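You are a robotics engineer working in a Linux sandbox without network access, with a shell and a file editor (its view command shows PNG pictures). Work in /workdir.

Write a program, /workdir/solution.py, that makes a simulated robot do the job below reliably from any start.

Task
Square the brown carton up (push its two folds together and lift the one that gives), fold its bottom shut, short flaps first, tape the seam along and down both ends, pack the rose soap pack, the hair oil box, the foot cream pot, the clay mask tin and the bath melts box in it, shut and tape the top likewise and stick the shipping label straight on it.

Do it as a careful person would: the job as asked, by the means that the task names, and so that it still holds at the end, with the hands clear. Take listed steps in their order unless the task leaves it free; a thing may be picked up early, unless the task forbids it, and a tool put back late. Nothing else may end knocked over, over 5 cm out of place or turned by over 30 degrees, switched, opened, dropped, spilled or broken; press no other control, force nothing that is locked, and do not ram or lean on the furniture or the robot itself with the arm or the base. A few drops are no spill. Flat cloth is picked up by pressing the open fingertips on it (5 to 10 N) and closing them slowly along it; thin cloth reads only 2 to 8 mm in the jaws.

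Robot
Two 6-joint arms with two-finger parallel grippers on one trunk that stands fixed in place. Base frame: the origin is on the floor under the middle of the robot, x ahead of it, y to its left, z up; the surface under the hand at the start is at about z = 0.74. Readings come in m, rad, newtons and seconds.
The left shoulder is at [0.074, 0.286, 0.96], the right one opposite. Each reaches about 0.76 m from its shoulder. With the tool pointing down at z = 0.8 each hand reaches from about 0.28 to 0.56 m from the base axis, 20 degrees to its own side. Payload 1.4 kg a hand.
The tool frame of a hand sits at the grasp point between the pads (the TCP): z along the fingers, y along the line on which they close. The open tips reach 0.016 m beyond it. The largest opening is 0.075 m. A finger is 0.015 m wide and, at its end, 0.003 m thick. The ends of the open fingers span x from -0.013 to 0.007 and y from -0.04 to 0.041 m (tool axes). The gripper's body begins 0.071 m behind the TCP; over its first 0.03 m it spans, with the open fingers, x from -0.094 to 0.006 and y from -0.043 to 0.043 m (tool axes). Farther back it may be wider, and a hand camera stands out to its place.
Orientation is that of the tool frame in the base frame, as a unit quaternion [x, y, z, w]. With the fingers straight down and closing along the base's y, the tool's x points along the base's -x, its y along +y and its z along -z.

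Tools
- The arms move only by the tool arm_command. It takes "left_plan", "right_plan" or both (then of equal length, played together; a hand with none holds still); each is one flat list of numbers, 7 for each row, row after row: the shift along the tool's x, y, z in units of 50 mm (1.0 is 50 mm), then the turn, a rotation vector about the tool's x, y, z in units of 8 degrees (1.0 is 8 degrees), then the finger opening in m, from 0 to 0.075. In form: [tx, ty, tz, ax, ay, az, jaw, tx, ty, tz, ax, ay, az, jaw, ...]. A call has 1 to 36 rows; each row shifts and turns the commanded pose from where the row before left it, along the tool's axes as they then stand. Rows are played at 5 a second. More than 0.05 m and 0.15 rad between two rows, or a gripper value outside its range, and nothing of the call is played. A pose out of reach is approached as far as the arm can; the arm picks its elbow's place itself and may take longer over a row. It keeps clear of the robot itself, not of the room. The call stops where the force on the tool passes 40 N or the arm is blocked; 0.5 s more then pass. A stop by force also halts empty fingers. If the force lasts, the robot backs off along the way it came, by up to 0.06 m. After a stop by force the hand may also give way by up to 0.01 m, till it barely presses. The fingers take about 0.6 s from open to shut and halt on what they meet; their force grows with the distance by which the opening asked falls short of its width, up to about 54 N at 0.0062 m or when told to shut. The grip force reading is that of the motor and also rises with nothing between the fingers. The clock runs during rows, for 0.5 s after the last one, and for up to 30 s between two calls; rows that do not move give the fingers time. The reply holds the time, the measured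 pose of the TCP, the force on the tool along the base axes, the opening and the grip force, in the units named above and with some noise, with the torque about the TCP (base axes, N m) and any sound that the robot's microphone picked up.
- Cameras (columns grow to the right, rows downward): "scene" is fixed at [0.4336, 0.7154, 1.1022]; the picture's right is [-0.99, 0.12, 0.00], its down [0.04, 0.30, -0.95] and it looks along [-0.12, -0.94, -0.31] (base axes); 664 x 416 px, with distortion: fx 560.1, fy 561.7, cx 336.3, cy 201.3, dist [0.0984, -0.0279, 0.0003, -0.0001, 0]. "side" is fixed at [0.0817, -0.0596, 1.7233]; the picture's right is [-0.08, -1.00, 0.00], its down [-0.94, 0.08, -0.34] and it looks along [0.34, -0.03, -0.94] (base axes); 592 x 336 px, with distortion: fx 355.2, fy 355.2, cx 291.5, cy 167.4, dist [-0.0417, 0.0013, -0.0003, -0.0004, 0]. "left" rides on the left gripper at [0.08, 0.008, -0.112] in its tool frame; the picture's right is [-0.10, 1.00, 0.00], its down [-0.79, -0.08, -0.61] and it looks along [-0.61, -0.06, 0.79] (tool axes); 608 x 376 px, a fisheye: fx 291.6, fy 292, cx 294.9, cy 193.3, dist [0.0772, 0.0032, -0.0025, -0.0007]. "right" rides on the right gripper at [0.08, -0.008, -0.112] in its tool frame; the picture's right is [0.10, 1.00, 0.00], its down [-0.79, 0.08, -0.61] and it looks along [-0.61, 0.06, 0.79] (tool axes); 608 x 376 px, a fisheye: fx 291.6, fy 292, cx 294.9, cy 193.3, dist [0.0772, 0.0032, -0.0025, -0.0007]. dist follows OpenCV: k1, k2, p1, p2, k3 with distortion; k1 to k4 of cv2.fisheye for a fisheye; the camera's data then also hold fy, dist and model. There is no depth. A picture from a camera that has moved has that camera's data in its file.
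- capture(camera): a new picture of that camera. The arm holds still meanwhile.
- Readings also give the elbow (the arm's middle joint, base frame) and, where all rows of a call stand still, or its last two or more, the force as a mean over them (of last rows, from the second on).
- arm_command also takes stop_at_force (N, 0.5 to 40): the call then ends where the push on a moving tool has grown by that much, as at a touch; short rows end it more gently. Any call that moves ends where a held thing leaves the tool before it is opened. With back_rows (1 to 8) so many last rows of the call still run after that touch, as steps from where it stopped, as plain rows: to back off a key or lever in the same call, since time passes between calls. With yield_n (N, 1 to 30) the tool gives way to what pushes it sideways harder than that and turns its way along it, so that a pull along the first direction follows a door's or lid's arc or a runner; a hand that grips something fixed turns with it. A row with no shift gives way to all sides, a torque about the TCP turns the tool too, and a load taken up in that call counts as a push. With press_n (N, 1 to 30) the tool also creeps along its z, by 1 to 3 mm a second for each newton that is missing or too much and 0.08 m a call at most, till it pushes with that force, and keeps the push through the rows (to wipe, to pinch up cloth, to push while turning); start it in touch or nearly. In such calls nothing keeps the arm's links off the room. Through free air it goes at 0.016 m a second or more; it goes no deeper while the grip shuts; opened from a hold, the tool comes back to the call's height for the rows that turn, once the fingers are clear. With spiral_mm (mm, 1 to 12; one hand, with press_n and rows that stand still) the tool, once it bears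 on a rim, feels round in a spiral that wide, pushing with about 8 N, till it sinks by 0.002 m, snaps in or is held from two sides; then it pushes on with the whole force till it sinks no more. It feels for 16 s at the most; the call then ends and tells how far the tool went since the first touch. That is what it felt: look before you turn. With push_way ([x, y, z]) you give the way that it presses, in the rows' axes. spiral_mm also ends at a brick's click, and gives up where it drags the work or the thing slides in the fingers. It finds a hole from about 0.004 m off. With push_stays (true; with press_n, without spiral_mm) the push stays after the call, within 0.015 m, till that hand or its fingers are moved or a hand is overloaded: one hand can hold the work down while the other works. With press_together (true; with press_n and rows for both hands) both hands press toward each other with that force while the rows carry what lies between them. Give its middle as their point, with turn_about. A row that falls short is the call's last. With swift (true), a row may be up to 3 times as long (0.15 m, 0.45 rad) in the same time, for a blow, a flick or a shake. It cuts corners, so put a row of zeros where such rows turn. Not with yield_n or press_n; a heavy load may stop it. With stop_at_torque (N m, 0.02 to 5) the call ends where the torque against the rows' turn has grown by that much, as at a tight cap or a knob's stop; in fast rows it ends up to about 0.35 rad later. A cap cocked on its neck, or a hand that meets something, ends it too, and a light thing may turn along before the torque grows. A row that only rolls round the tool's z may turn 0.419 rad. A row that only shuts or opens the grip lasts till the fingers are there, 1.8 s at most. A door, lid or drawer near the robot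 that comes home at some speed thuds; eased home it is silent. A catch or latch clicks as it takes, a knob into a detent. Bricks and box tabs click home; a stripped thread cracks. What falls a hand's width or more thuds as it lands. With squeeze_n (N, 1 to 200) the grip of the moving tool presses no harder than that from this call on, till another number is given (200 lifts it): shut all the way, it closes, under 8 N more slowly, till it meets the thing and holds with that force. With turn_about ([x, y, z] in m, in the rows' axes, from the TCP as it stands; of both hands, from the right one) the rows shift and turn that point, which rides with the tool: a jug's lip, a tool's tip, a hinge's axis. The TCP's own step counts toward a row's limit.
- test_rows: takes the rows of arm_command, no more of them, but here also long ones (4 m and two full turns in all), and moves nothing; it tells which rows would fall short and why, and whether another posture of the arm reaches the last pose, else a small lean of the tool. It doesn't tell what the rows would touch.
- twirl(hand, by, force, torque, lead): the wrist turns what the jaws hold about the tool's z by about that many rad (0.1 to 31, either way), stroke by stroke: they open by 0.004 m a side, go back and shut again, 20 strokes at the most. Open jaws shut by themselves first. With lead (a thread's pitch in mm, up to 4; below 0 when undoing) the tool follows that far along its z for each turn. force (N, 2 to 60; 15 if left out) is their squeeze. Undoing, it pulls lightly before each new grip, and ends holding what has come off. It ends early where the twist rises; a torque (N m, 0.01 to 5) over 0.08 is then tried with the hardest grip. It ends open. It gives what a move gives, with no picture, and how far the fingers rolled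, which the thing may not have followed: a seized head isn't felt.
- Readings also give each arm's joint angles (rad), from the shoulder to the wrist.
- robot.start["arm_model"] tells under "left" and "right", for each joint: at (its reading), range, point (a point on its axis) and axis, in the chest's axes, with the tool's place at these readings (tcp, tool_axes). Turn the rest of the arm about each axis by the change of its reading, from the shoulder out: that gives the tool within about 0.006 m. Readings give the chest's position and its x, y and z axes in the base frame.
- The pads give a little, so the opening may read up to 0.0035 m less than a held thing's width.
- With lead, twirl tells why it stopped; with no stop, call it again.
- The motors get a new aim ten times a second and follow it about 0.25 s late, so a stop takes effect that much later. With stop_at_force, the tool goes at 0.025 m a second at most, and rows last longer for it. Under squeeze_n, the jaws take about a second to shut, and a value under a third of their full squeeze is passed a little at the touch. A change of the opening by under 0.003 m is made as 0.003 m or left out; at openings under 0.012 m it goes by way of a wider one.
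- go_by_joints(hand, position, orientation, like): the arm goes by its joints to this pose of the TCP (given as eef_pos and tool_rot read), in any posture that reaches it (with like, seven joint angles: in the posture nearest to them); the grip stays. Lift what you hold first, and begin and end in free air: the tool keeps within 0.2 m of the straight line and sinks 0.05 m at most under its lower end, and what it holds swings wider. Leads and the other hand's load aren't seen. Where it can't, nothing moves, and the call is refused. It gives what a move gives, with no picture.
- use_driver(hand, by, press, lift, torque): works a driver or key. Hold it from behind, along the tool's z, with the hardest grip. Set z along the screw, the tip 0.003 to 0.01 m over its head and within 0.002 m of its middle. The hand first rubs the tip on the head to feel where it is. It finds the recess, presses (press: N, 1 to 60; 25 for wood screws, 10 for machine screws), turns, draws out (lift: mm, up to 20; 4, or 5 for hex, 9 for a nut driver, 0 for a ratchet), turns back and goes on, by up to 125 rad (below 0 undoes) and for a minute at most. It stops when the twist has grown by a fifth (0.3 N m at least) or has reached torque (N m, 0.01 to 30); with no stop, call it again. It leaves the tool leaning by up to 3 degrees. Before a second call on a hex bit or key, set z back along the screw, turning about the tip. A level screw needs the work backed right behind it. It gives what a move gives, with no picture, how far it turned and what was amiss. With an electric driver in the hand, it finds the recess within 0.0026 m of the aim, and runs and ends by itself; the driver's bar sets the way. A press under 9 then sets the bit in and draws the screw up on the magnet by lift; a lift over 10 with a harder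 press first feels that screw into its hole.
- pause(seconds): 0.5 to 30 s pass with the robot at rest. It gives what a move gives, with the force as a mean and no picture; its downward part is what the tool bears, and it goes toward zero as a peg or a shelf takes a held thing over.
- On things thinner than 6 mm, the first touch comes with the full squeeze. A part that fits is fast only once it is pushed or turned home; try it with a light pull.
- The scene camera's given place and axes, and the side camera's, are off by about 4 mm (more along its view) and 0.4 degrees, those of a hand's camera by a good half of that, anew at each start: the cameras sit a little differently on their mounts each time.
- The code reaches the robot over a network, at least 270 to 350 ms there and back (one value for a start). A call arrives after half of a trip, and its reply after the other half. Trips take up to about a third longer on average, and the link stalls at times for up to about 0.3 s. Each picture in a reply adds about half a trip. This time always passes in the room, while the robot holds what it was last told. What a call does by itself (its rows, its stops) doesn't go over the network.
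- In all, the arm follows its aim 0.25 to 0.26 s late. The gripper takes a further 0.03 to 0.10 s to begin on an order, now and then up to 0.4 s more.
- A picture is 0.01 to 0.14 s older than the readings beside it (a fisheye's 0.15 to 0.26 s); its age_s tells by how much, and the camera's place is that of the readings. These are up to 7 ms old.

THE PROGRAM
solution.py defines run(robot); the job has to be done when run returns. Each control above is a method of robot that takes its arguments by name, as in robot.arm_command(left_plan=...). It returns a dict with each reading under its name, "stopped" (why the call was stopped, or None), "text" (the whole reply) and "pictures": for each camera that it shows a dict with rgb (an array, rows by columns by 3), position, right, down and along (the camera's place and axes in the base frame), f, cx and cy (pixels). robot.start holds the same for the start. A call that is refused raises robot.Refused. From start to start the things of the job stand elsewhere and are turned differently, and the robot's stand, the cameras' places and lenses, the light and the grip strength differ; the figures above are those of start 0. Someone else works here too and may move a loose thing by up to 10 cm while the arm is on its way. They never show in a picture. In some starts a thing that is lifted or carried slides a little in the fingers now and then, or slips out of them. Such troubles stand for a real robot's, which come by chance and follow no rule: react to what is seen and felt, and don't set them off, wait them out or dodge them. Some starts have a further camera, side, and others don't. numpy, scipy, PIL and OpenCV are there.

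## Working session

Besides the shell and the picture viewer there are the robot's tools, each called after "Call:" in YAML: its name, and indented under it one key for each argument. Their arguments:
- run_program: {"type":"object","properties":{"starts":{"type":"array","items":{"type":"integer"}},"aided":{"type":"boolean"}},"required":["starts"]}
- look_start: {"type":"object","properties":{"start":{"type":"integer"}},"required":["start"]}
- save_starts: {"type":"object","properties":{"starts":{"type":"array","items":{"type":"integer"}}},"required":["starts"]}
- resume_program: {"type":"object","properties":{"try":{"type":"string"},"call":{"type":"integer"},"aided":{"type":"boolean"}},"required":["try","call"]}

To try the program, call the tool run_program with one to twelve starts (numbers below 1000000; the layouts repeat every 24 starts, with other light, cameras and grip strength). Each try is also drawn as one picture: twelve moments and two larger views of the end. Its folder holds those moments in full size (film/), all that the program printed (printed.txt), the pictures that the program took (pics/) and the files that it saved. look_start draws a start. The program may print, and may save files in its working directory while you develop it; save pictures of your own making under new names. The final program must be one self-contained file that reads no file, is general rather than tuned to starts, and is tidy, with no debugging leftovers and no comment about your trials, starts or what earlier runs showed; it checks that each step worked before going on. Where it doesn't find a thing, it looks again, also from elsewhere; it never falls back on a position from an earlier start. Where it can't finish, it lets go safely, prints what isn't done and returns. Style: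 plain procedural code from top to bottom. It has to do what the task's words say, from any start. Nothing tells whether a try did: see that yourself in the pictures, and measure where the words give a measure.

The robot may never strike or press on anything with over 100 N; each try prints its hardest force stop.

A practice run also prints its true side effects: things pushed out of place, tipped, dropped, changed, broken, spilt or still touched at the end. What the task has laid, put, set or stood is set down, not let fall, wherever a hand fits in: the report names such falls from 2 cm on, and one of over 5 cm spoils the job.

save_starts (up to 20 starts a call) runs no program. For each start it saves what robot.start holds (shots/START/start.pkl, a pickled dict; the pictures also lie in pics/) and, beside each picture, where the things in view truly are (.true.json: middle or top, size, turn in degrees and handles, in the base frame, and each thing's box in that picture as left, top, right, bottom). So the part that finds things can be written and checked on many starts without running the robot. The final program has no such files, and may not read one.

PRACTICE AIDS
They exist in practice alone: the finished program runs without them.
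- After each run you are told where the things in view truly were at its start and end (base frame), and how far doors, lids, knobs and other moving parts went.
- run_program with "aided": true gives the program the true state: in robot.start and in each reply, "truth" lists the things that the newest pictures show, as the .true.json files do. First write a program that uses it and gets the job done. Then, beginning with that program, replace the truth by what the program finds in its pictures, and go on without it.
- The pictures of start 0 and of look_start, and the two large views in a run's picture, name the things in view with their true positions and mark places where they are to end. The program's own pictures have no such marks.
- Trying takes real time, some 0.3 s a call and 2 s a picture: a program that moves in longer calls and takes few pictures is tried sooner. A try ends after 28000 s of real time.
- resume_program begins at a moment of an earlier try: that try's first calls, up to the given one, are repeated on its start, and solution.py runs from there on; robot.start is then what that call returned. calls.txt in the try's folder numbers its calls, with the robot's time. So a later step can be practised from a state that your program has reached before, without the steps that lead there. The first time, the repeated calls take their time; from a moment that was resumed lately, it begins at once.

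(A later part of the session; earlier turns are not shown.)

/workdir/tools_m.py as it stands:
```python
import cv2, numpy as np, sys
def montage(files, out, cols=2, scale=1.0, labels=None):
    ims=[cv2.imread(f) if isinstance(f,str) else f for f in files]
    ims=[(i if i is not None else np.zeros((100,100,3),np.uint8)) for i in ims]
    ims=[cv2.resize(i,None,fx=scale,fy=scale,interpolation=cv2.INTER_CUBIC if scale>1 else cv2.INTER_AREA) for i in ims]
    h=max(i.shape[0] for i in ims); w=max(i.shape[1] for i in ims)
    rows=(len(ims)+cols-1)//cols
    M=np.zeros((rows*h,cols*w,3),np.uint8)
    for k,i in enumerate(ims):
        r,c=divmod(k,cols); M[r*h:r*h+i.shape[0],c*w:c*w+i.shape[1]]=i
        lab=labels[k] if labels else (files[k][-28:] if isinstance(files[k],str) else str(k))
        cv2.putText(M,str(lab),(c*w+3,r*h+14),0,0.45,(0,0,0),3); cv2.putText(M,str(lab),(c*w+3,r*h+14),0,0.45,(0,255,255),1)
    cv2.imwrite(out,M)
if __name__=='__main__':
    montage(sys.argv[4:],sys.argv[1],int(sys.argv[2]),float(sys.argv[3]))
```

View /workdir/tmp/m1.png

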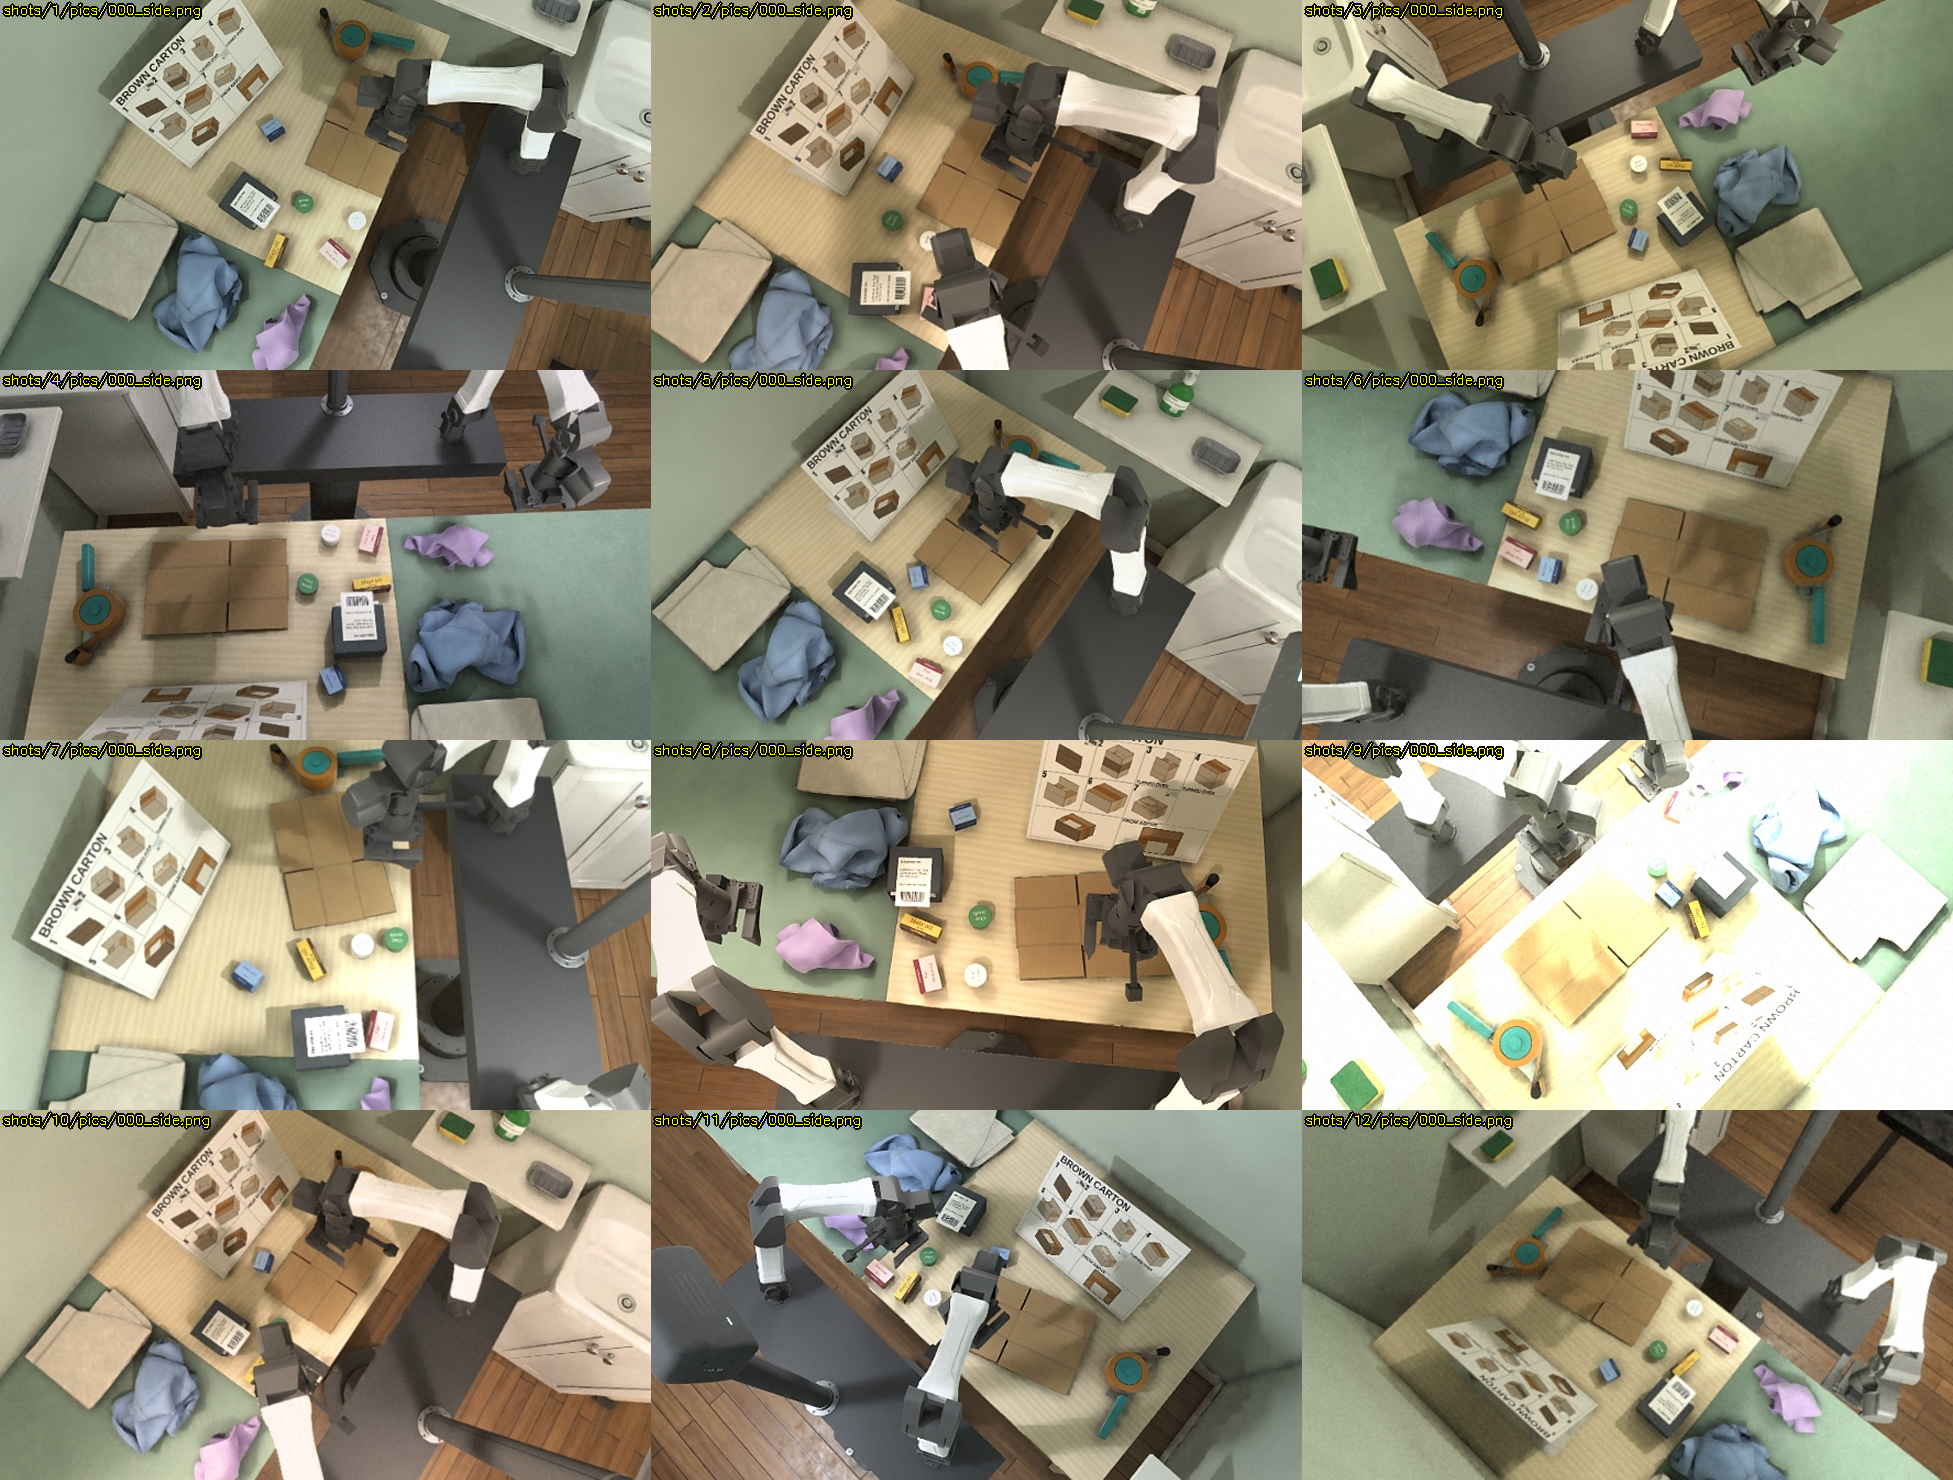

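View /workdir/tmp/m2.png

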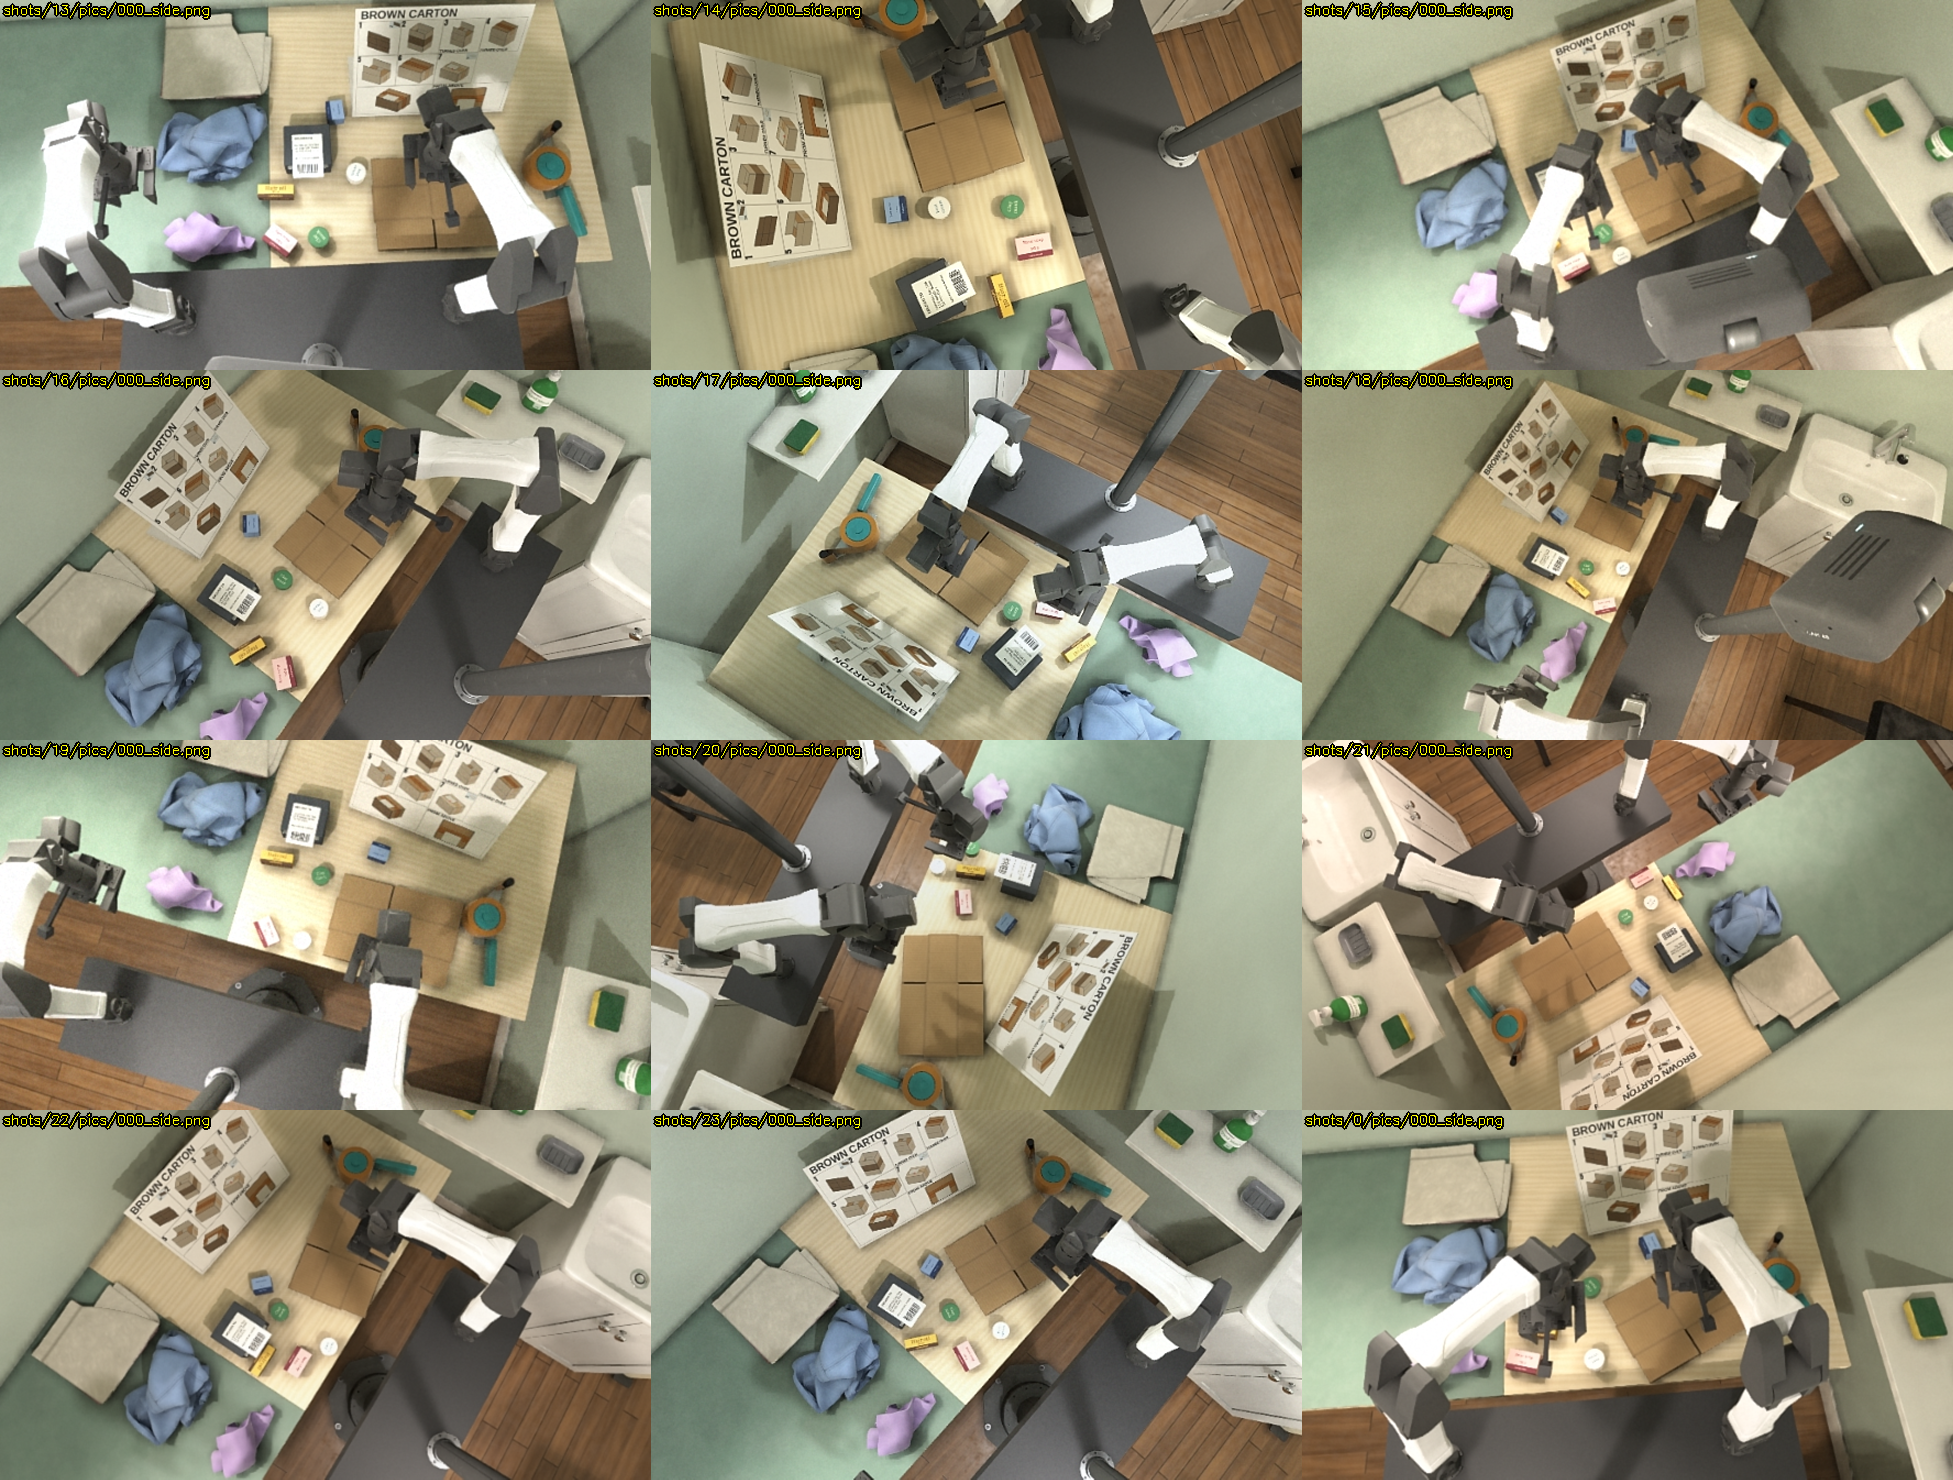

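```bash
cd /workdir; cat > tab.py <<'E'
import json,pickle,numpy as np
for s in range(24):
    T={}
    for c in ['scene','side','left','right']:
        try: d=json.load(open('shots/%d/pics/000_%s.true.json'%(s,c)))
        except: continue
        for t in d['things']: T[t['name']]=t
    st=pickle.load(open('shots/%d/start.pkl'%s,'rb'))
    c=T['brown carton']
    out='%2d C %s %s y%d in%s|'%(s,c['centre'],c['size'][:2],c['yaw'],T['brown carton inside']['size'])
    for n in ['rose soap pack','hair oil box','foot cream pot','clay mask tin','bath melts box','shipping label']:
        t=T.get(n)
        out+=' %s(%.2f,%.2f,%d)'%(n[:4],t['centre'][0],t['centre'][1],t['yaw']) if t else ' -'
    print(out)
    if s in(0,1,5,9): print([ (n,T[n]['size']) for n in T if 'size' in T[n]]); print(set(T)-set(n for n in T if 'carton' in n))
print()
for s in range(24):
    st=pickle.load(open('shots/%d/start.pkl'%s,'rb'))
    print(s,st['chest position'],st['left_eef_pos'],st['right_eef_pos'],np.round(st['pictures']['scene']['position'],2),st['pictures']['scene']['rgb'].shape[:2],round(st['pictures']['scene']['f']),st['pictures']['right']['rgb'].shape[:2],st['pictures']['right']['f'],st['pictures']['right']['model'],st['pictures']['left']['f'])
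E
python3 tab.py
```

```text
 0 C [0.355, -0.184, 0.742] [0.21, 0.096] y-65 in[0.198, 0.138]| rose(0.28,0.17,-105) hair(0.35,0.13,-99) foot(0.27,-0.01,115) clay(0.46,-0.01,36) bath(0.57,-0.18,-163) ship(0.46,0.18,-87)
[('brown carton', [0.21, 0.096, 0.004]), ('rose soap pack', [0.078, 0.05, 0.028]), ('brown carton inside', [0.198, 0.138]), ('hair oil box', [0.092, 0.034, 0.034]), ('foot cream pot', [0.05, 0.05, 0.038]), ('clay mask tin', [0.054, 0.054, 0.028]), ('bath melts box', [0.056, 0.046, 0.036]), ('shipping label', [0.076, 0.114, 0.0])]
{'bath melts box', 'rose soap pack', 'shipping label', 'clay mask tin', 'foot cream pot', 'hair oil box'}
 1 C [0.475, -0.184, 0.742] [0.21, 0.096] y-90 in[0.198, 0.138]| rose(0.41,0.12,-18) hair(0.56,0.18,-88) foot(0.39,0.01,24) clay(0.55,0.03,32) bath(0.73,-0.14,-122) ship(0.66,0.09,-101)
[('brown carton', [0.21, 0.096, 0.004]), ('rose soap pack', [0.078, 0.05, 0.028]), ('brown carton inside', [0.198, 0.138]), ('hair oil box', [0.092, 0.034, 0.034]), ('foot cream pot', [0.05, 0.05, 0.038]), ('clay mask tin', [0.054, 0.054, 0.028]), ('bath melts box', [0.056, 0.046, 0.036]), ('shipping label', [0.076, 0.114, 0.0])]
{'bath melts box', 'rose soap pack', 'shipping label', 'clay mask tin', 'purple face cloth', 'foot cream pot', 'hair oil box'}
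 2 C [0.42, -0.214, 0.742] [0.21, 0.096] y-89 in[0.198, 0.138]| rose(0.38,0.09,-70) hair(0.39,-0.03,103) foot(0.46,-0.05,-75) clay(0.58,-0.05,-87) bath(0.66,-0.17,-95) ship(0.49,0.10,-61)
 3 C [0.375, -0.105, 0.742] [0.21, 0.096] y-90 in[0.198, 0.138]| rose(0.26,0.20,66) hair(0.39,0.24,-119) foot(0.35,0.14,87) clay(0.45,0.06,37) bath(0.54,0.04,-46) ship(0.52,0.18,-78)
 4 C [0.425, -0.255, 0.742] [0.21, 0.096] y-90 in[0.198, 0.138]| rose(0.32,0.07,162) hair(0.45,0.06,96) foot(0.31,-0.04,71) clay(0.44,-0.10,64) bath(0.68,-0.05,-158) ship(0.54,0.01,-90)
 5 C [0.475, -0.205, 0.742] [0.21, 0.096] y-90 in[0.198, 0.138]| rose(0.35,0.13,13) hair(0.49,0.07,145) foot(0.34,0.03,177) clay(0.43,-0.02,-161) bath(0.54,-0.06,-39) ship(0.59,0.07,-90)
[('brown carton', [0.21, 0.096, 0.004]), ('rose soap pack', [0.078, 0.05, 0.028]), ('brown carton inside', [0.198, 0.138]), ('hair oil box', [0.092, 0.034, 0.034]), ('foot cream pot', [0.05, 0.05, 0.038]), ('clay mask tin', [0.054, 0.054, 0.028]), ('bath melts box', [0.056, 0.046, 0.036]), ('shipping label', [0.076, 0.114, 0.0])]
{'bath melts box', 'rose soap pack', 'shipping label', 'clay mask tin', 'purple face cloth', 'foot cream pot', 'hair oil box'}
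 6 C [0.525, -0.155, 0.742] [0.21, 0.096] y-90 in[0.198, 0.138]| rose(0.44,0.17,77) hair(0.54,0.18,78) foot(0.40,-0.02,-7) clay(0.54,0.06,20) bath(0.42,0.08,4) ship(0.64,0.12,-90)
 7 C [0.43, -0.193, 0.742] [0.21, 0.096] y-77 in[0.198, 0.138]| rose(0.34,0.16,76) hair(0.48,0.01,-63) foot(0.37,-0.03,-120) clay(0.29,-0.04,4) bath(0.62,0.05,146) ship(0.43,0.18,-83)
 8 C [0.465, -0.113, 0.742] [0.21, 0.096] y-82 in[0.198, 0.138]| rose(0.32,0.18,-160) hair(0.42,0.21,-107) foot(0.33,0.07,12) clay(0.46,0.08,104) bath(0.71,0.14,116) ship(0.51,0.23,-86)Traceback (most recent call last):
  File "/workdir/tab.py", line 9, in <module>
    c=T['brown carton']
      ~^^^^^^^^^^^^^^^^
KeyError: 'brown carton'
```

```bash
cd /workdir; sed -i "s/    c=T\['brown carton'\]/    c=T.get('brown carton',dict(centre=None,size=[0,0],yaw=0))/; s/T\['brown carton inside'\]\['size'\]/T.get('brown carton inside',{}).get('top')/; /if s in(0,1,5,9)/d" tab.py; python3 tab.py
```

```text
 0 C [0.355, -0.184, 0.742] [0.21, 0.096] y-65 in[0.316, -0.201, 0.818]| rose(0.28,0.17,-105) hair(0.35,0.13,-99) foot(0.27,-0.01,115) clay(0.46,-0.01,36) bath(0.57,-0.18,-163) ship(0.46,0.18,-87)
 1 C [0.475, -0.184, 0.742] [0.21, 0.096] y-90 in[0.433, -0.184, 0.818]| rose(0.41,0.12,-18) hair(0.56,0.18,-88) foot(0.39,0.01,24) clay(0.55,0.03,32) bath(0.73,-0.14,-122) ship(0.66,0.09,-101)
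 2 C [0.42, -0.214, 0.742] [0.21, 0.096] y-89 in[0.378, -0.215, 0.818]| rose(0.38,0.09,-70) hair(0.39,-0.03,103) foot(0.46,-0.05,-75) clay(0.58,-0.05,-87) bath(0.66,-0.17,-95) ship(0.49,0.10,-61)
 3 C [0.375, -0.105, 0.742] [0.21, 0.096] y-90 in[0.333, -0.105, 0.818]| rose(0.26,0.20,66) hair(0.39,0.24,-119) foot(0.35,0.14,87) clay(0.45,0.06,37) bath(0.54,0.04,-46) ship(0.52,0.18,-78)
 4 C [0.425, -0.255, 0.742] [0.21, 0.096] y-90 in[0.383, -0.255, 0.818]| rose(0.32,0.07,162) hair(0.45,0.06,96) foot(0.31,-0.04,71) clay(0.44,-0.10,64) bath(0.68,-0.05,-158) ship(0.54,0.01,-90)
 5 C [0.475, -0.205, 0.742] [0.21, 0.096] y-90 in[0.433, -0.205, 0.818]| rose(0.35,0.13,13) hair(0.49,0.07,145) foot(0.34,0.03,177) clay(0.43,-0.02,-161) bath(0.54,-0.06,-39) ship(0.59,0.07,-90)
 6 C [0.525, -0.155, 0.742] [0.21, 0.096] y-90 in[0.483, -0.155, 0.818]| rose(0.44,0.17,77) hair(0.54,0.18,78) foot(0.40,-0.02,-7) clay(0.54,0.06,20) bath(0.42,0.08,4) ship(0.64,0.12,-90)
 7 C [0.43, -0.193, 0.742] [0.21, 0.096] y-77 in[0.389, -0.202, 0.818]| rose(0.34,0.16,76) hair(0.48,0.01,-63) foot(0.37,-0.03,-120) clay(0.29,-0.04,4) bath(0.62,0.05,146) ship(0.43,0.18,-83)
 8 C [0.465, -0.113, 0.742] [0.21, 0.096] y-82 in[0.423, -0.119, 0.818]| rose(0.32,0.18,-160) hair(0.42,0.21,-107) foot(0.33,0.07,12) clay(0.46,0.08,104) bath(0.71,0.14,116) ship(0.51,0.23,-86)
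 9 C None [0, 0] y0 in[0.433, -0.155, 0.818]| rose(0.38,0.20,-70) hair(0.63,0.01,-27) foot(0.36,0.05,-60) clay(0.47,0.04,-105) bath(0.54,0.00,-179) ship(0.59,0.12,-90)
10 C None [0, 0] y0 in[0.383, -0.155, 0.818]| rose(0.35,0.18,-73) hair(0.41,0.14,-94) foot(0.29,0.05,159) clay(0.44,0.02,55) bath(0.59,-0.12,-72) ship(0.54,0.12,-90)
11 C [0.441, -0.168, 0.742] [0.21, 0.096] y-72 in[0.401, -0.181, 0.818]| rose(0.30,0.18,-88) hair(0.33,0.09,12) foot(0.35,0.01,67) clay(0.44,0.12,138) bath(0.58,-0.04,-62) ship(0.58,0.14,-76)
12 C [0.421, -0.178, 0.742] [0.21, 0.096] y-81 in[0.38, -0.184, 0.818]| rose(0.33,0.14,-88) hair(0.47,0.09,-8) foot(0.32,0.01,-162) clay(0.49,0.01,-110) bath(0.63,-0.06,-110) ship(0.58,0.13,-92)
13 C [0.325, -0.255, 0.742] [0.21, 0.096] y-90 in[0.283, -0.255, 0.818]| rose(0.24,0.09,-129) hair(0.36,0.10,-93) foot(0.40,-0.11,154) clay(0.24,-0.00,39) bath(0.58,-0.06,-176) ship(0.44,0.01,-90)
14 C [0.379, -0.177, 0.742] [0.21, 0.096] y-89 in[0.337, -0.178, 0.818]| rose(0.29,0.12,174) hair(0.40,0.20,91) foot(0.47,-0.03,-86) clay(0.32,0.02,-110) bath(0.57,-0.05,-98) ship(0.51,0.14,-81)
15 C [0.325, -0.155, 0.742] [0.21, 0.096] y-90 in[0.283, -0.155, 0.818]| rose(0.23,0.15,-87) hair(0.34,0.20,-160) foot(0.20,0.03,-91) clay(0.28,0.05,20) bath(0.50,-0.14,152) ship(0.44,0.12,-90)
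16 C [0.448, -0.114, 0.742] [0.21, 0.096] y-93 in[0.406, -0.111, 0.818]| rose(0.33,0.24,-40) hair(0.44,0.25,68) foot(0.36,0.05,83) clay(0.49,0.05,-177) bath(0.66,-0.03,131) ship(0.54,0.17,-85)
17 C [0.311, -0.263, 0.742] [0.21, 0.096] y-98 in[0.27, -0.257, 0.818]| rose(0.30,-0.03,-73) hair(0.37,0.09,-26) foot(0.22,0.03,176) clay(0.37,-0.12,-179) bath(0.50,-0.19,-1) ship(0.46,-0.05,-106)
18 C [0.425, -0.255, 0.742] [0.21, 0.096] y-90 in[0.383, -0.255, 0.818]| rose(0.30,0.07,-143) hair(0.41,0.06,166) foot(0.29,-0.08,-113) clay(0.42,-0.02,-159) bath(0.61,-0.16,165) ship(0.54,0.01,-90)
19 C [0.455, -0.257, 0.742] [0.21, 0.096] y-90 in[0.413, -0.257, 0.818]| rose(0.35,0.01,-141) hair(0.56,0.04,-84) foot(0.35,-0.09,-73) clay(0.55,-0.09,-69) bath(0.66,-0.23,86) ship(0.66,-0.01,-86)
20 C [0.464, -0.145, 0.742] [0.21, 0.096] y-70 in[0.424, -0.159, 0.818]| rose(0.45,0.07,-65) hair(0.44,0.17,12) foot(0.34,0.15,-119) clay(0.41,0.25,-99) bath(0.60,0.05,72) ship(0.57,0.21,-88)
21 C [0.425, -0.055, 0.742] [0.21, 0.096] y-90 in[0.383, -0.055, 0.818]| rose(0.28,0.24,-91) hair(0.37,0.32,-178) foot(0.38,0.22,116) clay(0.38,0.12,92) bath(0.61,0.04,-162) ship(0.54,0.21,-90)
22 C [0.433, -0.277, 0.742] [0.21, 0.096] y-79 in[0.392, -0.285, 0.818]| rose(0.39,0.01,91) hair(0.48,0.06,90) foot(0.34,-0.07,-80) clay(0.51,-0.08,-90) bath(0.60,-0.12,-136) ship(0.55,0.03,-90)
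23 C [0.521, -0.244, 0.742] [0.21, 0.096] y-106 in[0.48, -0.232, 0.818]| rose(0.39,0.01,162) hair(0.52,0.07,-126) foot(0.37,-0.11,-56) clay(0.51,-0.05,157) bath(0.65,-0.11,-78) ship(0.62,0.03,-81)

0 [0.0002, 0.0, 0.96] [0.272, 0.0387, 0.9557] [0.3332, -0.2134, 0.9555] [0.43 0.72 1.1 ] (416, 664) 560 (376, 608) 291.6 fisheye 291.6
1 [0.0002, -0.0, 0.9601] [0.2769, 0.4386, 0.955] [0.3702, -0.2007, 0.9562] [-0.01 -0.77  1.07] (416, 664) 560 (376, 608) 291.6 fisheye 291.6
2 [-0.0, 0.0, 0.96] [0.2668, 0.0557, 1.0117] [0.3052, -0.2505, 1.0184] [0.17 0.63 1.18] (416, 664) 560 (376, 608) 291.6 fisheye 291.6
3 [0.0001, 0.0, 0.96] [0.2505, 0.4693, 1.0146] [0.258, -0.0876, 1.0078] [0.09 0.89 1.11] (416, 664) 560 (376, 608) 291.6 fisheye 291.6
4 [0.0002, 0.0, 0.96] [0.298, 0.3961, 0.954] [0.3028, -0.254, 0.9555] [ 0.15 -0.91  1.22] (416, 664) 516 (376, 608) 291.6 fisheye 291.6
5 [-0.0002, 0.0, 0.9602] [0.2841, 0.4208, 0.9544] [0.3773, -0.2267, 0.9559] [-0.   -0.83  1.12] (416, 664) 560 (376, 608) 291.6 fisheye 291.6
6 [0.0, 0.0, 0.96] [0.2688, 0.4503, 0.9545] [0.3055, -0.1347, 1.0146] [-0.1  -0.65  1.2 ] (416, 664) 528 (376, 608) 291.6 fisheye 291.6
7 [-0.0001, 0.0001, 0.9601] [0.2797, 0.4297, 0.9547] [0.3008, -0.1441, 1.0076] [-0.03 -0.72  1.29] (416, 664) 498 (376, 608) 291.6 fisheye 291.6
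8 [-0.0, -0.0002, 0.9599] [0.3171, 0.5338, 0.9551] [0.3577, -0.1679, 0.9563] [ 0.13 -0.75  1.28] (416, 664) 510 (376, 608) 291.6 fisheye 291.6
9 [0.0, 0.0001, 0.96] [0.3185, 0.1069, 0.9557] [0.3025, -0.1422, 0.9804] [ 0.01 -0.79  1.12] (416, 664) 560 (376, 608) 291.6 fisheye 291.6
10 [0.0, 0.0001, 0.96] [0.2566, 0.0966, 1.0021] [0.3625, -0.2242, 0.9558] [ 0.06 -0.8   1.26] (416, 664) 527 (376, 608) 291.6 fisheye 291.6
11 [-0.0001, -0.0001, 0.9599] [0.314, 0.1141, 0.9559] [0.2885, -0.1682, 1.02] [0.15 0.7  1.13] (416, 664) 537 (376, 608) 291.6 fisheye 291.6
12 [-0.0001, -0.0001, 0.9599] [0.2803, 0.4289, 0.9841] [0.2992, -0.1496, 0.991] [ 0.02 -0.82  1.15] (416, 664) 560 (376, 608) 291.6 fisheye 291.6
13 [0.0001, -0.0, 0.96] [0.3036, 0.3825, 0.9539] [0.3106, -0.2475, 0.9554] [ 0.07 -0.9   1.26] (416, 664) 469 (376, 608) 291.6 fisheye 291.6
14 [0.0, 0.0001, 0.9601] [0.2802, 0.4304, 1.0059] [0.3225, -0.2287, 0.9755] [-0.02 -0.81  1.11] (416, 664) 551 (376, 608) 291.6 fisheye 291.6
15 [-0.0002, 0.0002, 0.96] [0.2659, 0.0686, 0.9899] [0.298, -0.1513, 0.9956] [ 0.75 -0.79  1.13] (416, 664) 521 (376, 608) 291.6 fisheye 291.6
16 [-0.0001, 0.0001, 0.9601] [0.2601, 0.4653, 0.9749] [0.3002, -0.1466, 1.0058] [ 0.09 -0.75  1.19] (416, 664) 513 (376, 608) 291.6 fisheye 291.6
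17 [0.0001, -0.0001, 0.9599] [0.2745, -0.0136, 0.9561] [0.3237, -0.3188, 0.9553] [0.11 0.01 1.75] (416, 664) 370 (376, 608) 291.6 fisheye 291.6
18 [-0.0001, -0.0001, 0.9602] [0.3, 0.3904, 0.9519] [0.3017, -0.2553, 0.9552] [-0.12 -0.85  1.08] (416, 664) 560 (376, 608) 291.6 fisheye 291.6
19 [0.0, -0.0003, 0.96] [0.2998, 0.3893, 0.954] [0.287, -0.2717, 1.0141] [-0.05 -0.8   1.22] (416, 664) 560 (376, 608) 291.6 fisheye 291.6
20 [-0.0001, -0.0001, 0.9598] [0.3603, 0.1665, 0.9557] [0.3078, -0.131, 1.0071] [-0.08 -0.66  1.22] (416, 664) 560 (376, 608) 291.6 fisheye 291.6
21 [0.0001, 0.0001, 0.96] [0.2306, 0.4933, 1.0278] [0.2616, -0.0769, 1.0084] [-0.09  0.84  1.12] (416, 664) 560 (376, 608) 291.6 fisheye 291.6
22 [-0.0001, -0.0, 0.96] [0.3026, 0.3872, 0.9821] [0.3303, -0.3315, 0.9805] [-0.21 -0.73  1.08] (416, 664) 560 (376, 608) 291.6 fisheye 291.6
23 [-0.0, 0.0001, 0.9601] [0.2934, 0.4053, 0.9546] [0.3281, -0.2875, 1.0159] [-0.03 -0.77  1.26] (416, 664) 560 (376, 608) 291.6 fisheye 291.6
```

```bash
cd /workdir; python3 - <<'E'
import cv2
from tools_m import montage
a=cv2.imread('shots/8/pics/000_side.png')[0:130,320:530]
b=cv2.imread('shots/14/pics/000_side.png')[30:250,30:200]
c=cv2.imread('shots/7/pics/000_side.png')[10:250,20:220]
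montage([a,cv2.rotate(b,cv2.ROTATE_90_CLOCKWISE),c],'tmp/m1.png',3,3.0)
E
python3 tools_m.py tmp/m2.png 3 1.0 shots/{1,2,3,4,6,9,12,13,14}/pics/000_scene.png
```

```text
(no output)
```

View /workdir/tmp/m2.png

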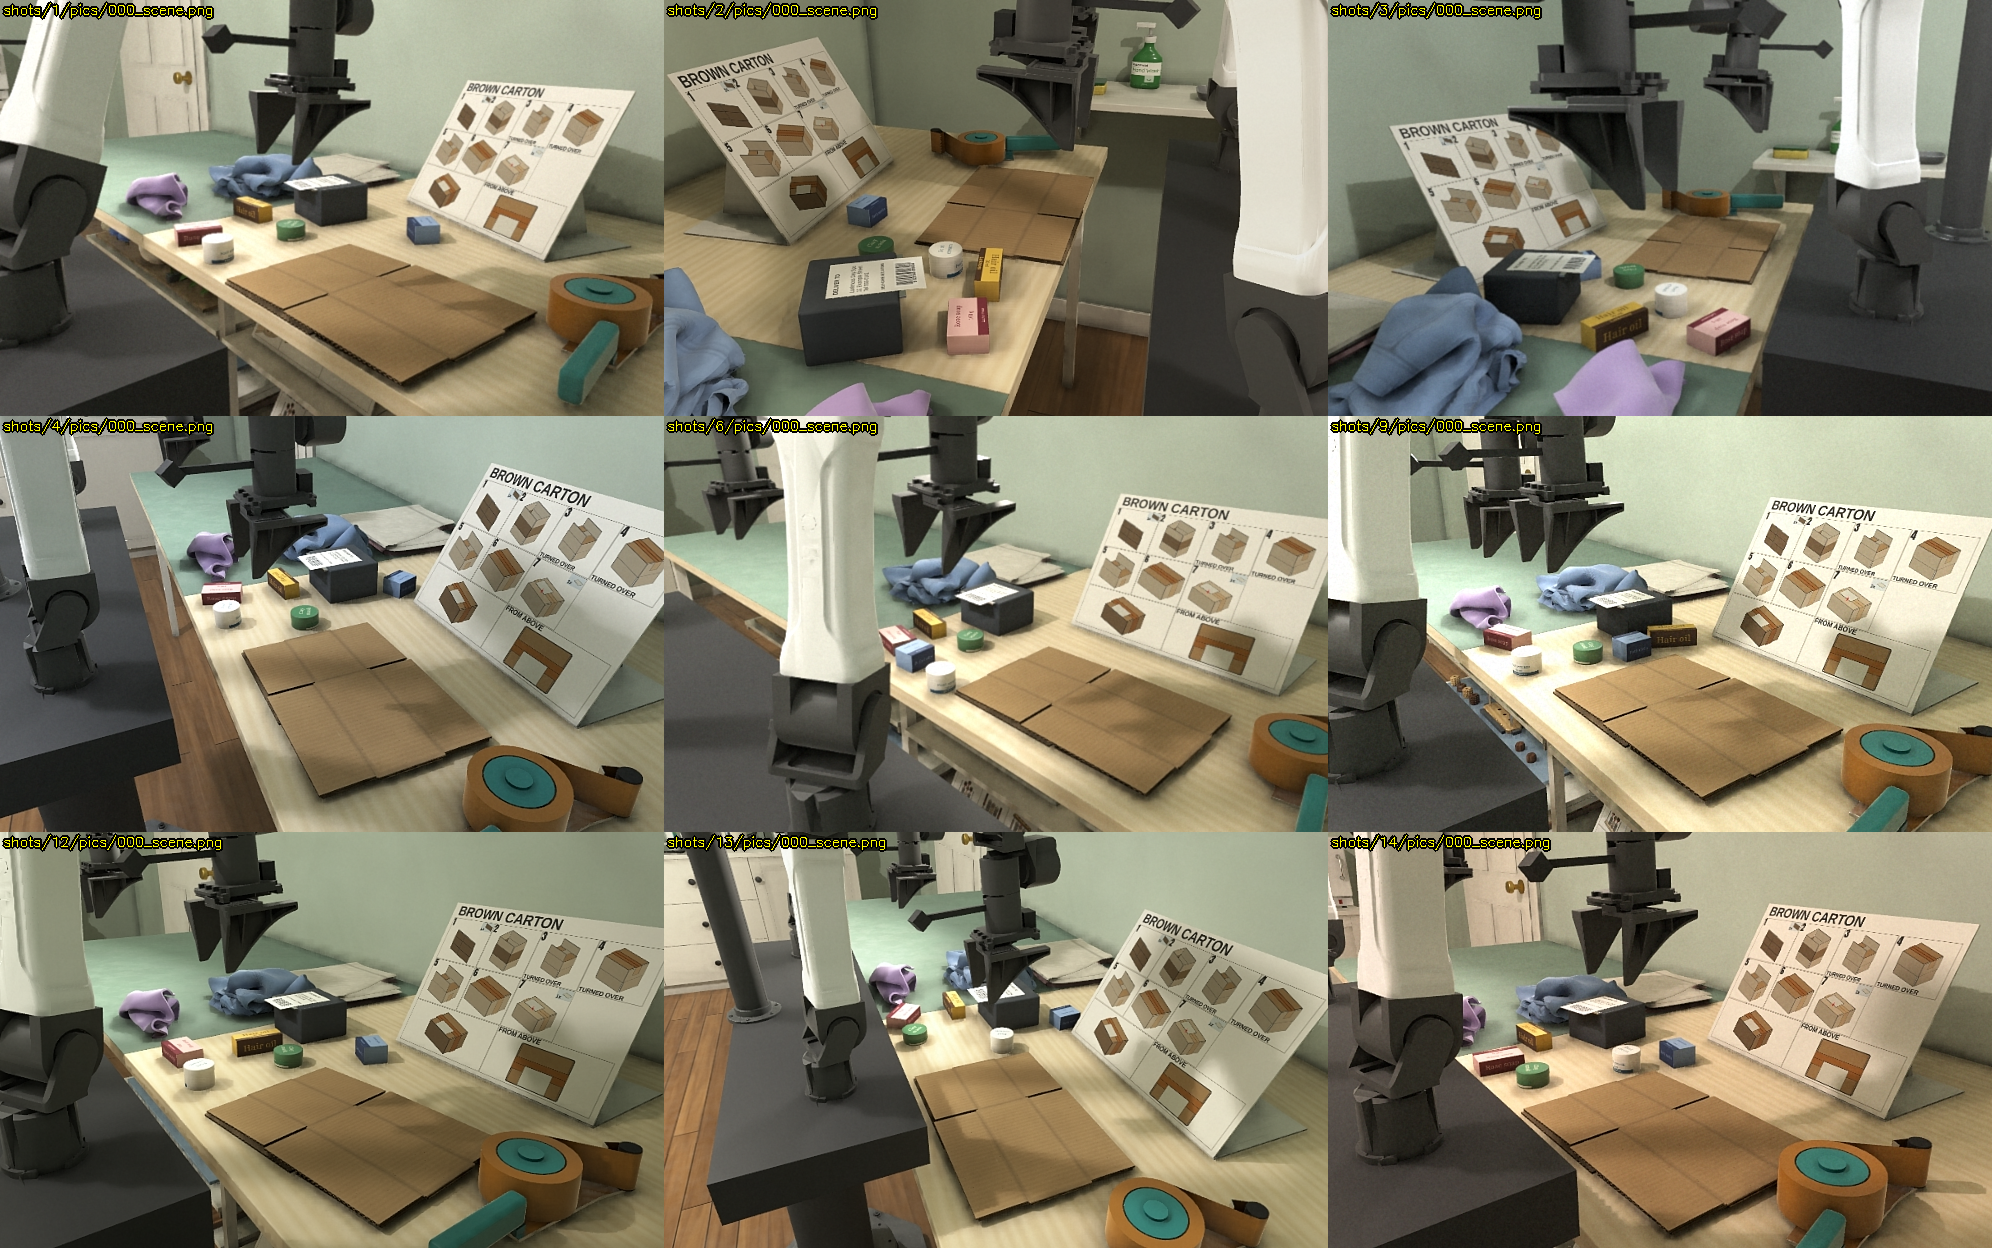

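```bash
cd /workdir; cat > kin.py <<'E'
import numpy as np
from scipy.spatial.transform import Rotation as Rot
def rv(v): return Rot.from_rotvec(v).as_matrix()
def skew(a): return np.array([[0,-a[2],a[1]],[a[2],0,-a[0]],[-a[1],a[0],0]])
def rax(a,t):
    K=skew(a); return np.eye(3)+np.sin(t)*K+(1-np.cos(t))*K@K
IDX=[0,1,3,4,5,6]
class Arm:
    def __init__(s,m,chest=(0,0,0.96)):
        s.at=np.array(m['at'])[IDX]; s.rng=np.array(m['range'])[IDX]
        s.pt=np.array(m['point'])[IDX]+chest; a=np.array(m['axis'])[IDX]; s.ax=a/np.linalg.norm(a,axis=1)[:,None]
        s.tcp=np.array(m['tcp'])+chest; s.R=Rot.from_matrix(np.array(m['tool_axes']).T).as_matrix()
    def fk(s,q,full=False):
        R=np.eye(3); t=np.zeros(3); P=[];A=[]
        for i in range(6):
            P.append(R@s.pt[i]+t); A.append(R@s.ax[i])
            Ri=rax(s.ax[i],q[i]-s.at[i]); t=t+R@(s.pt[i]-Ri@s.pt[i]); R=R@Ri
        p=R@s.tcp+t
        if full: return p,R@s.R,np.array(P),np.array(A)
        return p,R@s.R
    def ik(s,p,R,q0,n=60,margin=0.0):
        q=np.array(q0,float)
        for _ in range(n):
            p0,R0,P,A=s.fk(q,True)
            e=np.r_[p-p0,0.2*Rot.from_matrix(R@R0.T).as_rotvec()]
            if np.linalg.norm(e)<1e-4: break
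            J=np.vstack([np.cross(A,p0-P).T,0.2*A.T])
            d=np.linalg.solve(J.T@J+1e-4*np.eye(6),J.T@e)
            d*=min(1,0.4/np.abs(d).max())
            q=np.clip(q+d,s.rng[:,0]+margin,s.rng[:,1]-margin)
        return q,np.linalg.norm(e)
E
python3 - <<'E'
import pickle,numpy as np
from kin import *
np.set_printoptions(precision=4,suppress=True)
st=pickle.load(open('shots/0/start.pkl','rb'))
for h in('left','right'):
    a=Arm(st['arm_model'][h])
    for q in ([0,0,np.pi/2,0,np.pi/2,0],[0,0,0,0,np.pi/2,0]):
        p,R,P,A=a.fk(np.array(q),True); print(h,q,p);print(R);print(np.c_[P,A])
E
```

```text
left [0, 0, 1.5707963267948966, 0, 1.5707963267948966, 0] [0.5653 0.3    1.24  ]
[[-0.0002 -0.0001  1.    ]
 [-0.0001  1.      0.0001]
 [-1.     -0.0001 -0.0002]]
[[ 0.06    0.3     0.9191  0.      0.     -1.    ]
 [ 0.08    0.2999  0.96   -0.      1.      0.    ]
 [ 0.08    0.3     1.224  -0.      1.      0.    ]
 [ 0.325   0.2999  1.284  -0.      1.      0.    ]
 [ 0.399   0.3     1.3235  0.0002 -0.0001  1.    ]
 [ 0.4343  0.3     1.284  -1.     -0.0001  0.0002]]
left [0, 0, 0, 0, 1.5707963267948966, 0] [0.064  0.3    1.7093]
[[ 1.      0.0001  0.0002]
 [-0.0001  1.      0.0001]
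 [-0.0002 -0.0001  1.    ]]
[[ 0.06    0.3     0.9191  0.      0.     -1.    ]
 [ 0.08    0.2999  0.96   -0.      1.      0.    ]
 [ 0.08    0.3     1.224  -0.      1.      0.    ]
 [ 0.02    0.2999  1.469  -0.      1.     -0.    ]
 [-0.0196  0.3     1.543  -1.     -0.0001  0.0002]
 [ 0.02    0.3     1.5783 -0.0002 -0.0001 -1.    ]]
right [0, 0, 1.5707963267948966, 0, 1.5707963267948966, 0] [ 0.5653 -0.3     1.2401]
[[ 0.0001 -0.      1.    ]
 [ 0.0001  1.      0.    ]
 [-1.      0.0001  0.0001]]
[[ 0.06   -0.3     0.9191  0.      0.      1.    ]
 [ 0.08   -0.2999  0.96   -0.      1.      0.    ]
 [ 0.08   -0.2999  1.224  -0.      1.     -0.    ]
 [ 0.325  -0.2999  1.284  -0.      1.      0.    ]
 [ 0.399  -0.3     1.3235  0.      0.     -1.    ]
 [ 0.4343 -0.3     1.284   1.     -0.      0.    ]]
right [0, 0, 0, 0, 1.5707963267948966, 0] [ 0.0639 -0.3     1.7093]
[[ 1.     -0.0002 -0.0001]
 [ 0.0002  1.     -0.    ]
 [ 0.0001  0.      1.    ]]
[[ 0.06   -0.3     0.9191  0.      0.      1.    ]
 [ 0.08   -0.2999  0.96   -0.      1.      0.    ]
 [ 0.08   -0.2999  1.224  -0.      1.     -0.    ]
 [ 0.0199 -0.2999  1.4689 -0.      1.     -0.    ]
 [-0.0196 -0.3     1.5429  1.      0.      0.    ]
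 [ 0.0199 -0.3     1.5782 -0.     -0.0001  1.    ]]
```

```bash
cd /workdir; cat > geo.py <<'E'
import numpy as np, cv2, json
from scipy.spatial.transform import Rotation as Rot
def loadpic(base):
    d=json.load(open(base+'.json'))
    for k in('position','right','down','along','dist'):
        if k in d: d[k]=np.array(d[k],float)
    d['rgb']=cv2.imread(base+'.png')[:,:,::-1].copy()
    return d
def camR(c): return np.array([c['right'],c['down'],c['along']],float)
def project(c,P):
    P=np.asarray(P,float); X=(P-c['position'])@camR(c).T
    k=c['dist']
    if c['model']=='fisheye':
        r=np.hypot(X[...,0],X[...,1])+1e-12; th=np.arctan2(r,X[...,2]); t2=th*th
        s=th*(1+t2*(k[0]+t2*(k[1]+t2*(k[2]+t2*k[3]))))/r
        x,y=X[...,0]*s,X[...,1]*s
    else:
        z=np.maximum(X[...,2],1e-3); a,b=X[...,0]/z,X[...,1]/z; r2=np.minimum(a*a+b*b,2.0)
        s=1+r2*(k[0]+r2*(k[1]+r2*k[4]))
        x=a*s+2*k[2]*a*b+k[3]*(r2+2*a*a); y=b*s+k[2]*(r2+2*b*b)+2*k[3]*a*b
    return np.stack([c['f']*x+c['cx'],c['fy']*y+c['cy']],-1)
def rays(c,uv):
    uv=np.asarray(uv,float); x=(uv[...,0]-c['cx'])/c['f']; y=(uv[...,1]-c['cy'])/c['fy']; k=c['dist']
    if c['model']=='fisheye':
        rd=np.hypot(x,y)+1e-12; th=rd.copy()
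        for _ in range(8):
            t2=th*th; th=rd/(1+t2*(k[0]+t2*(k[1]+t2*(k[2]+t2*k[3]))))
        d=np.stack([x/rd*np.sin(th),y/rd*np.sin(th),np.cos(th)],-1)
    else:
        a,b=x.copy(),y.copy()
        for _ in range(8):
            r2=a*a+b*b; s=1+r2*(k[0]+r2*(k[1]+r2*k[4]))
            a,b=(x-2*k[2]*a*b-k[3]*(r2+2*a*a))/s,(y-k[2]*(r2+2*b*b)-2*k[3]*a*b)/s
        d=np.stack([a,b,np.ones_like(a)],-1); d/=np.linalg.norm(d,axis=-1,keepdims=True)
    return d@camR(c)
def onz(c,uv,z):
    d=rays(c,uv); return c['position']+d*((z-c['position'][2])/d[...,2])[...,None]
def ortho(c,z,x0=0.1,x1=0.85,y0=-0.75,y1=0.45,res=0.001):
    xs=np.arange(x1,x0,-res); ys=np.arange(y1,y0,-res)
    P=np.stack([*np.meshgrid(xs,ys,indexing='ij'),np.full((len(xs),len(ys)),z)],-1)
    uv=project(c,P).astype(np.float32)
    return cv2.remap(c['rgb'],uv[...,0],uv[...,1],cv2.INTER_CUBIC)
def triang(cs,uvs):
    A=np.zeros((3,3));b=np.zeros(3)
    for c,uv in zip(cs,uvs):
        d=rays(c,np.array(uv,float)); M=np.eye(3)-np.outer(d,d); A+=M; b+=M@c['position']
    p=np.linalg.solve(A,b)
    return p,[np.round(project(c,p)-uv,1) for c,uv in zip(cs,uvs)]
E
python3 - <<'E'
from geo import *
from tools_m import montage
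ims=[]
for s in range(24):
    c=loadpic('shots/%d/pics/000_side'%s)
    o=ortho(c,0.76,res=0.003,y0=-0.85,y1=0.45)[:,:,::-1].copy()
    for x in(0.2,0.4,0.6,0.8): cv2.line(o,(0,int((0.85-x)/0.003)),(999,int((0.85-x)/0.003)),(255,0,0),1)
    for y in(-0.8,-0.6,-0.4,-0.2,0,0.2,0.4): cv2.line(o,(int((0.45-y)/0.003),0),(int((0.45-y)/0.003),999),(255,0,0) if y else (0,0,255),1)
    ims.append(o)
montage(ims,'tmp/m1.png',4,1.0)
E
```

```text
(no output)
```

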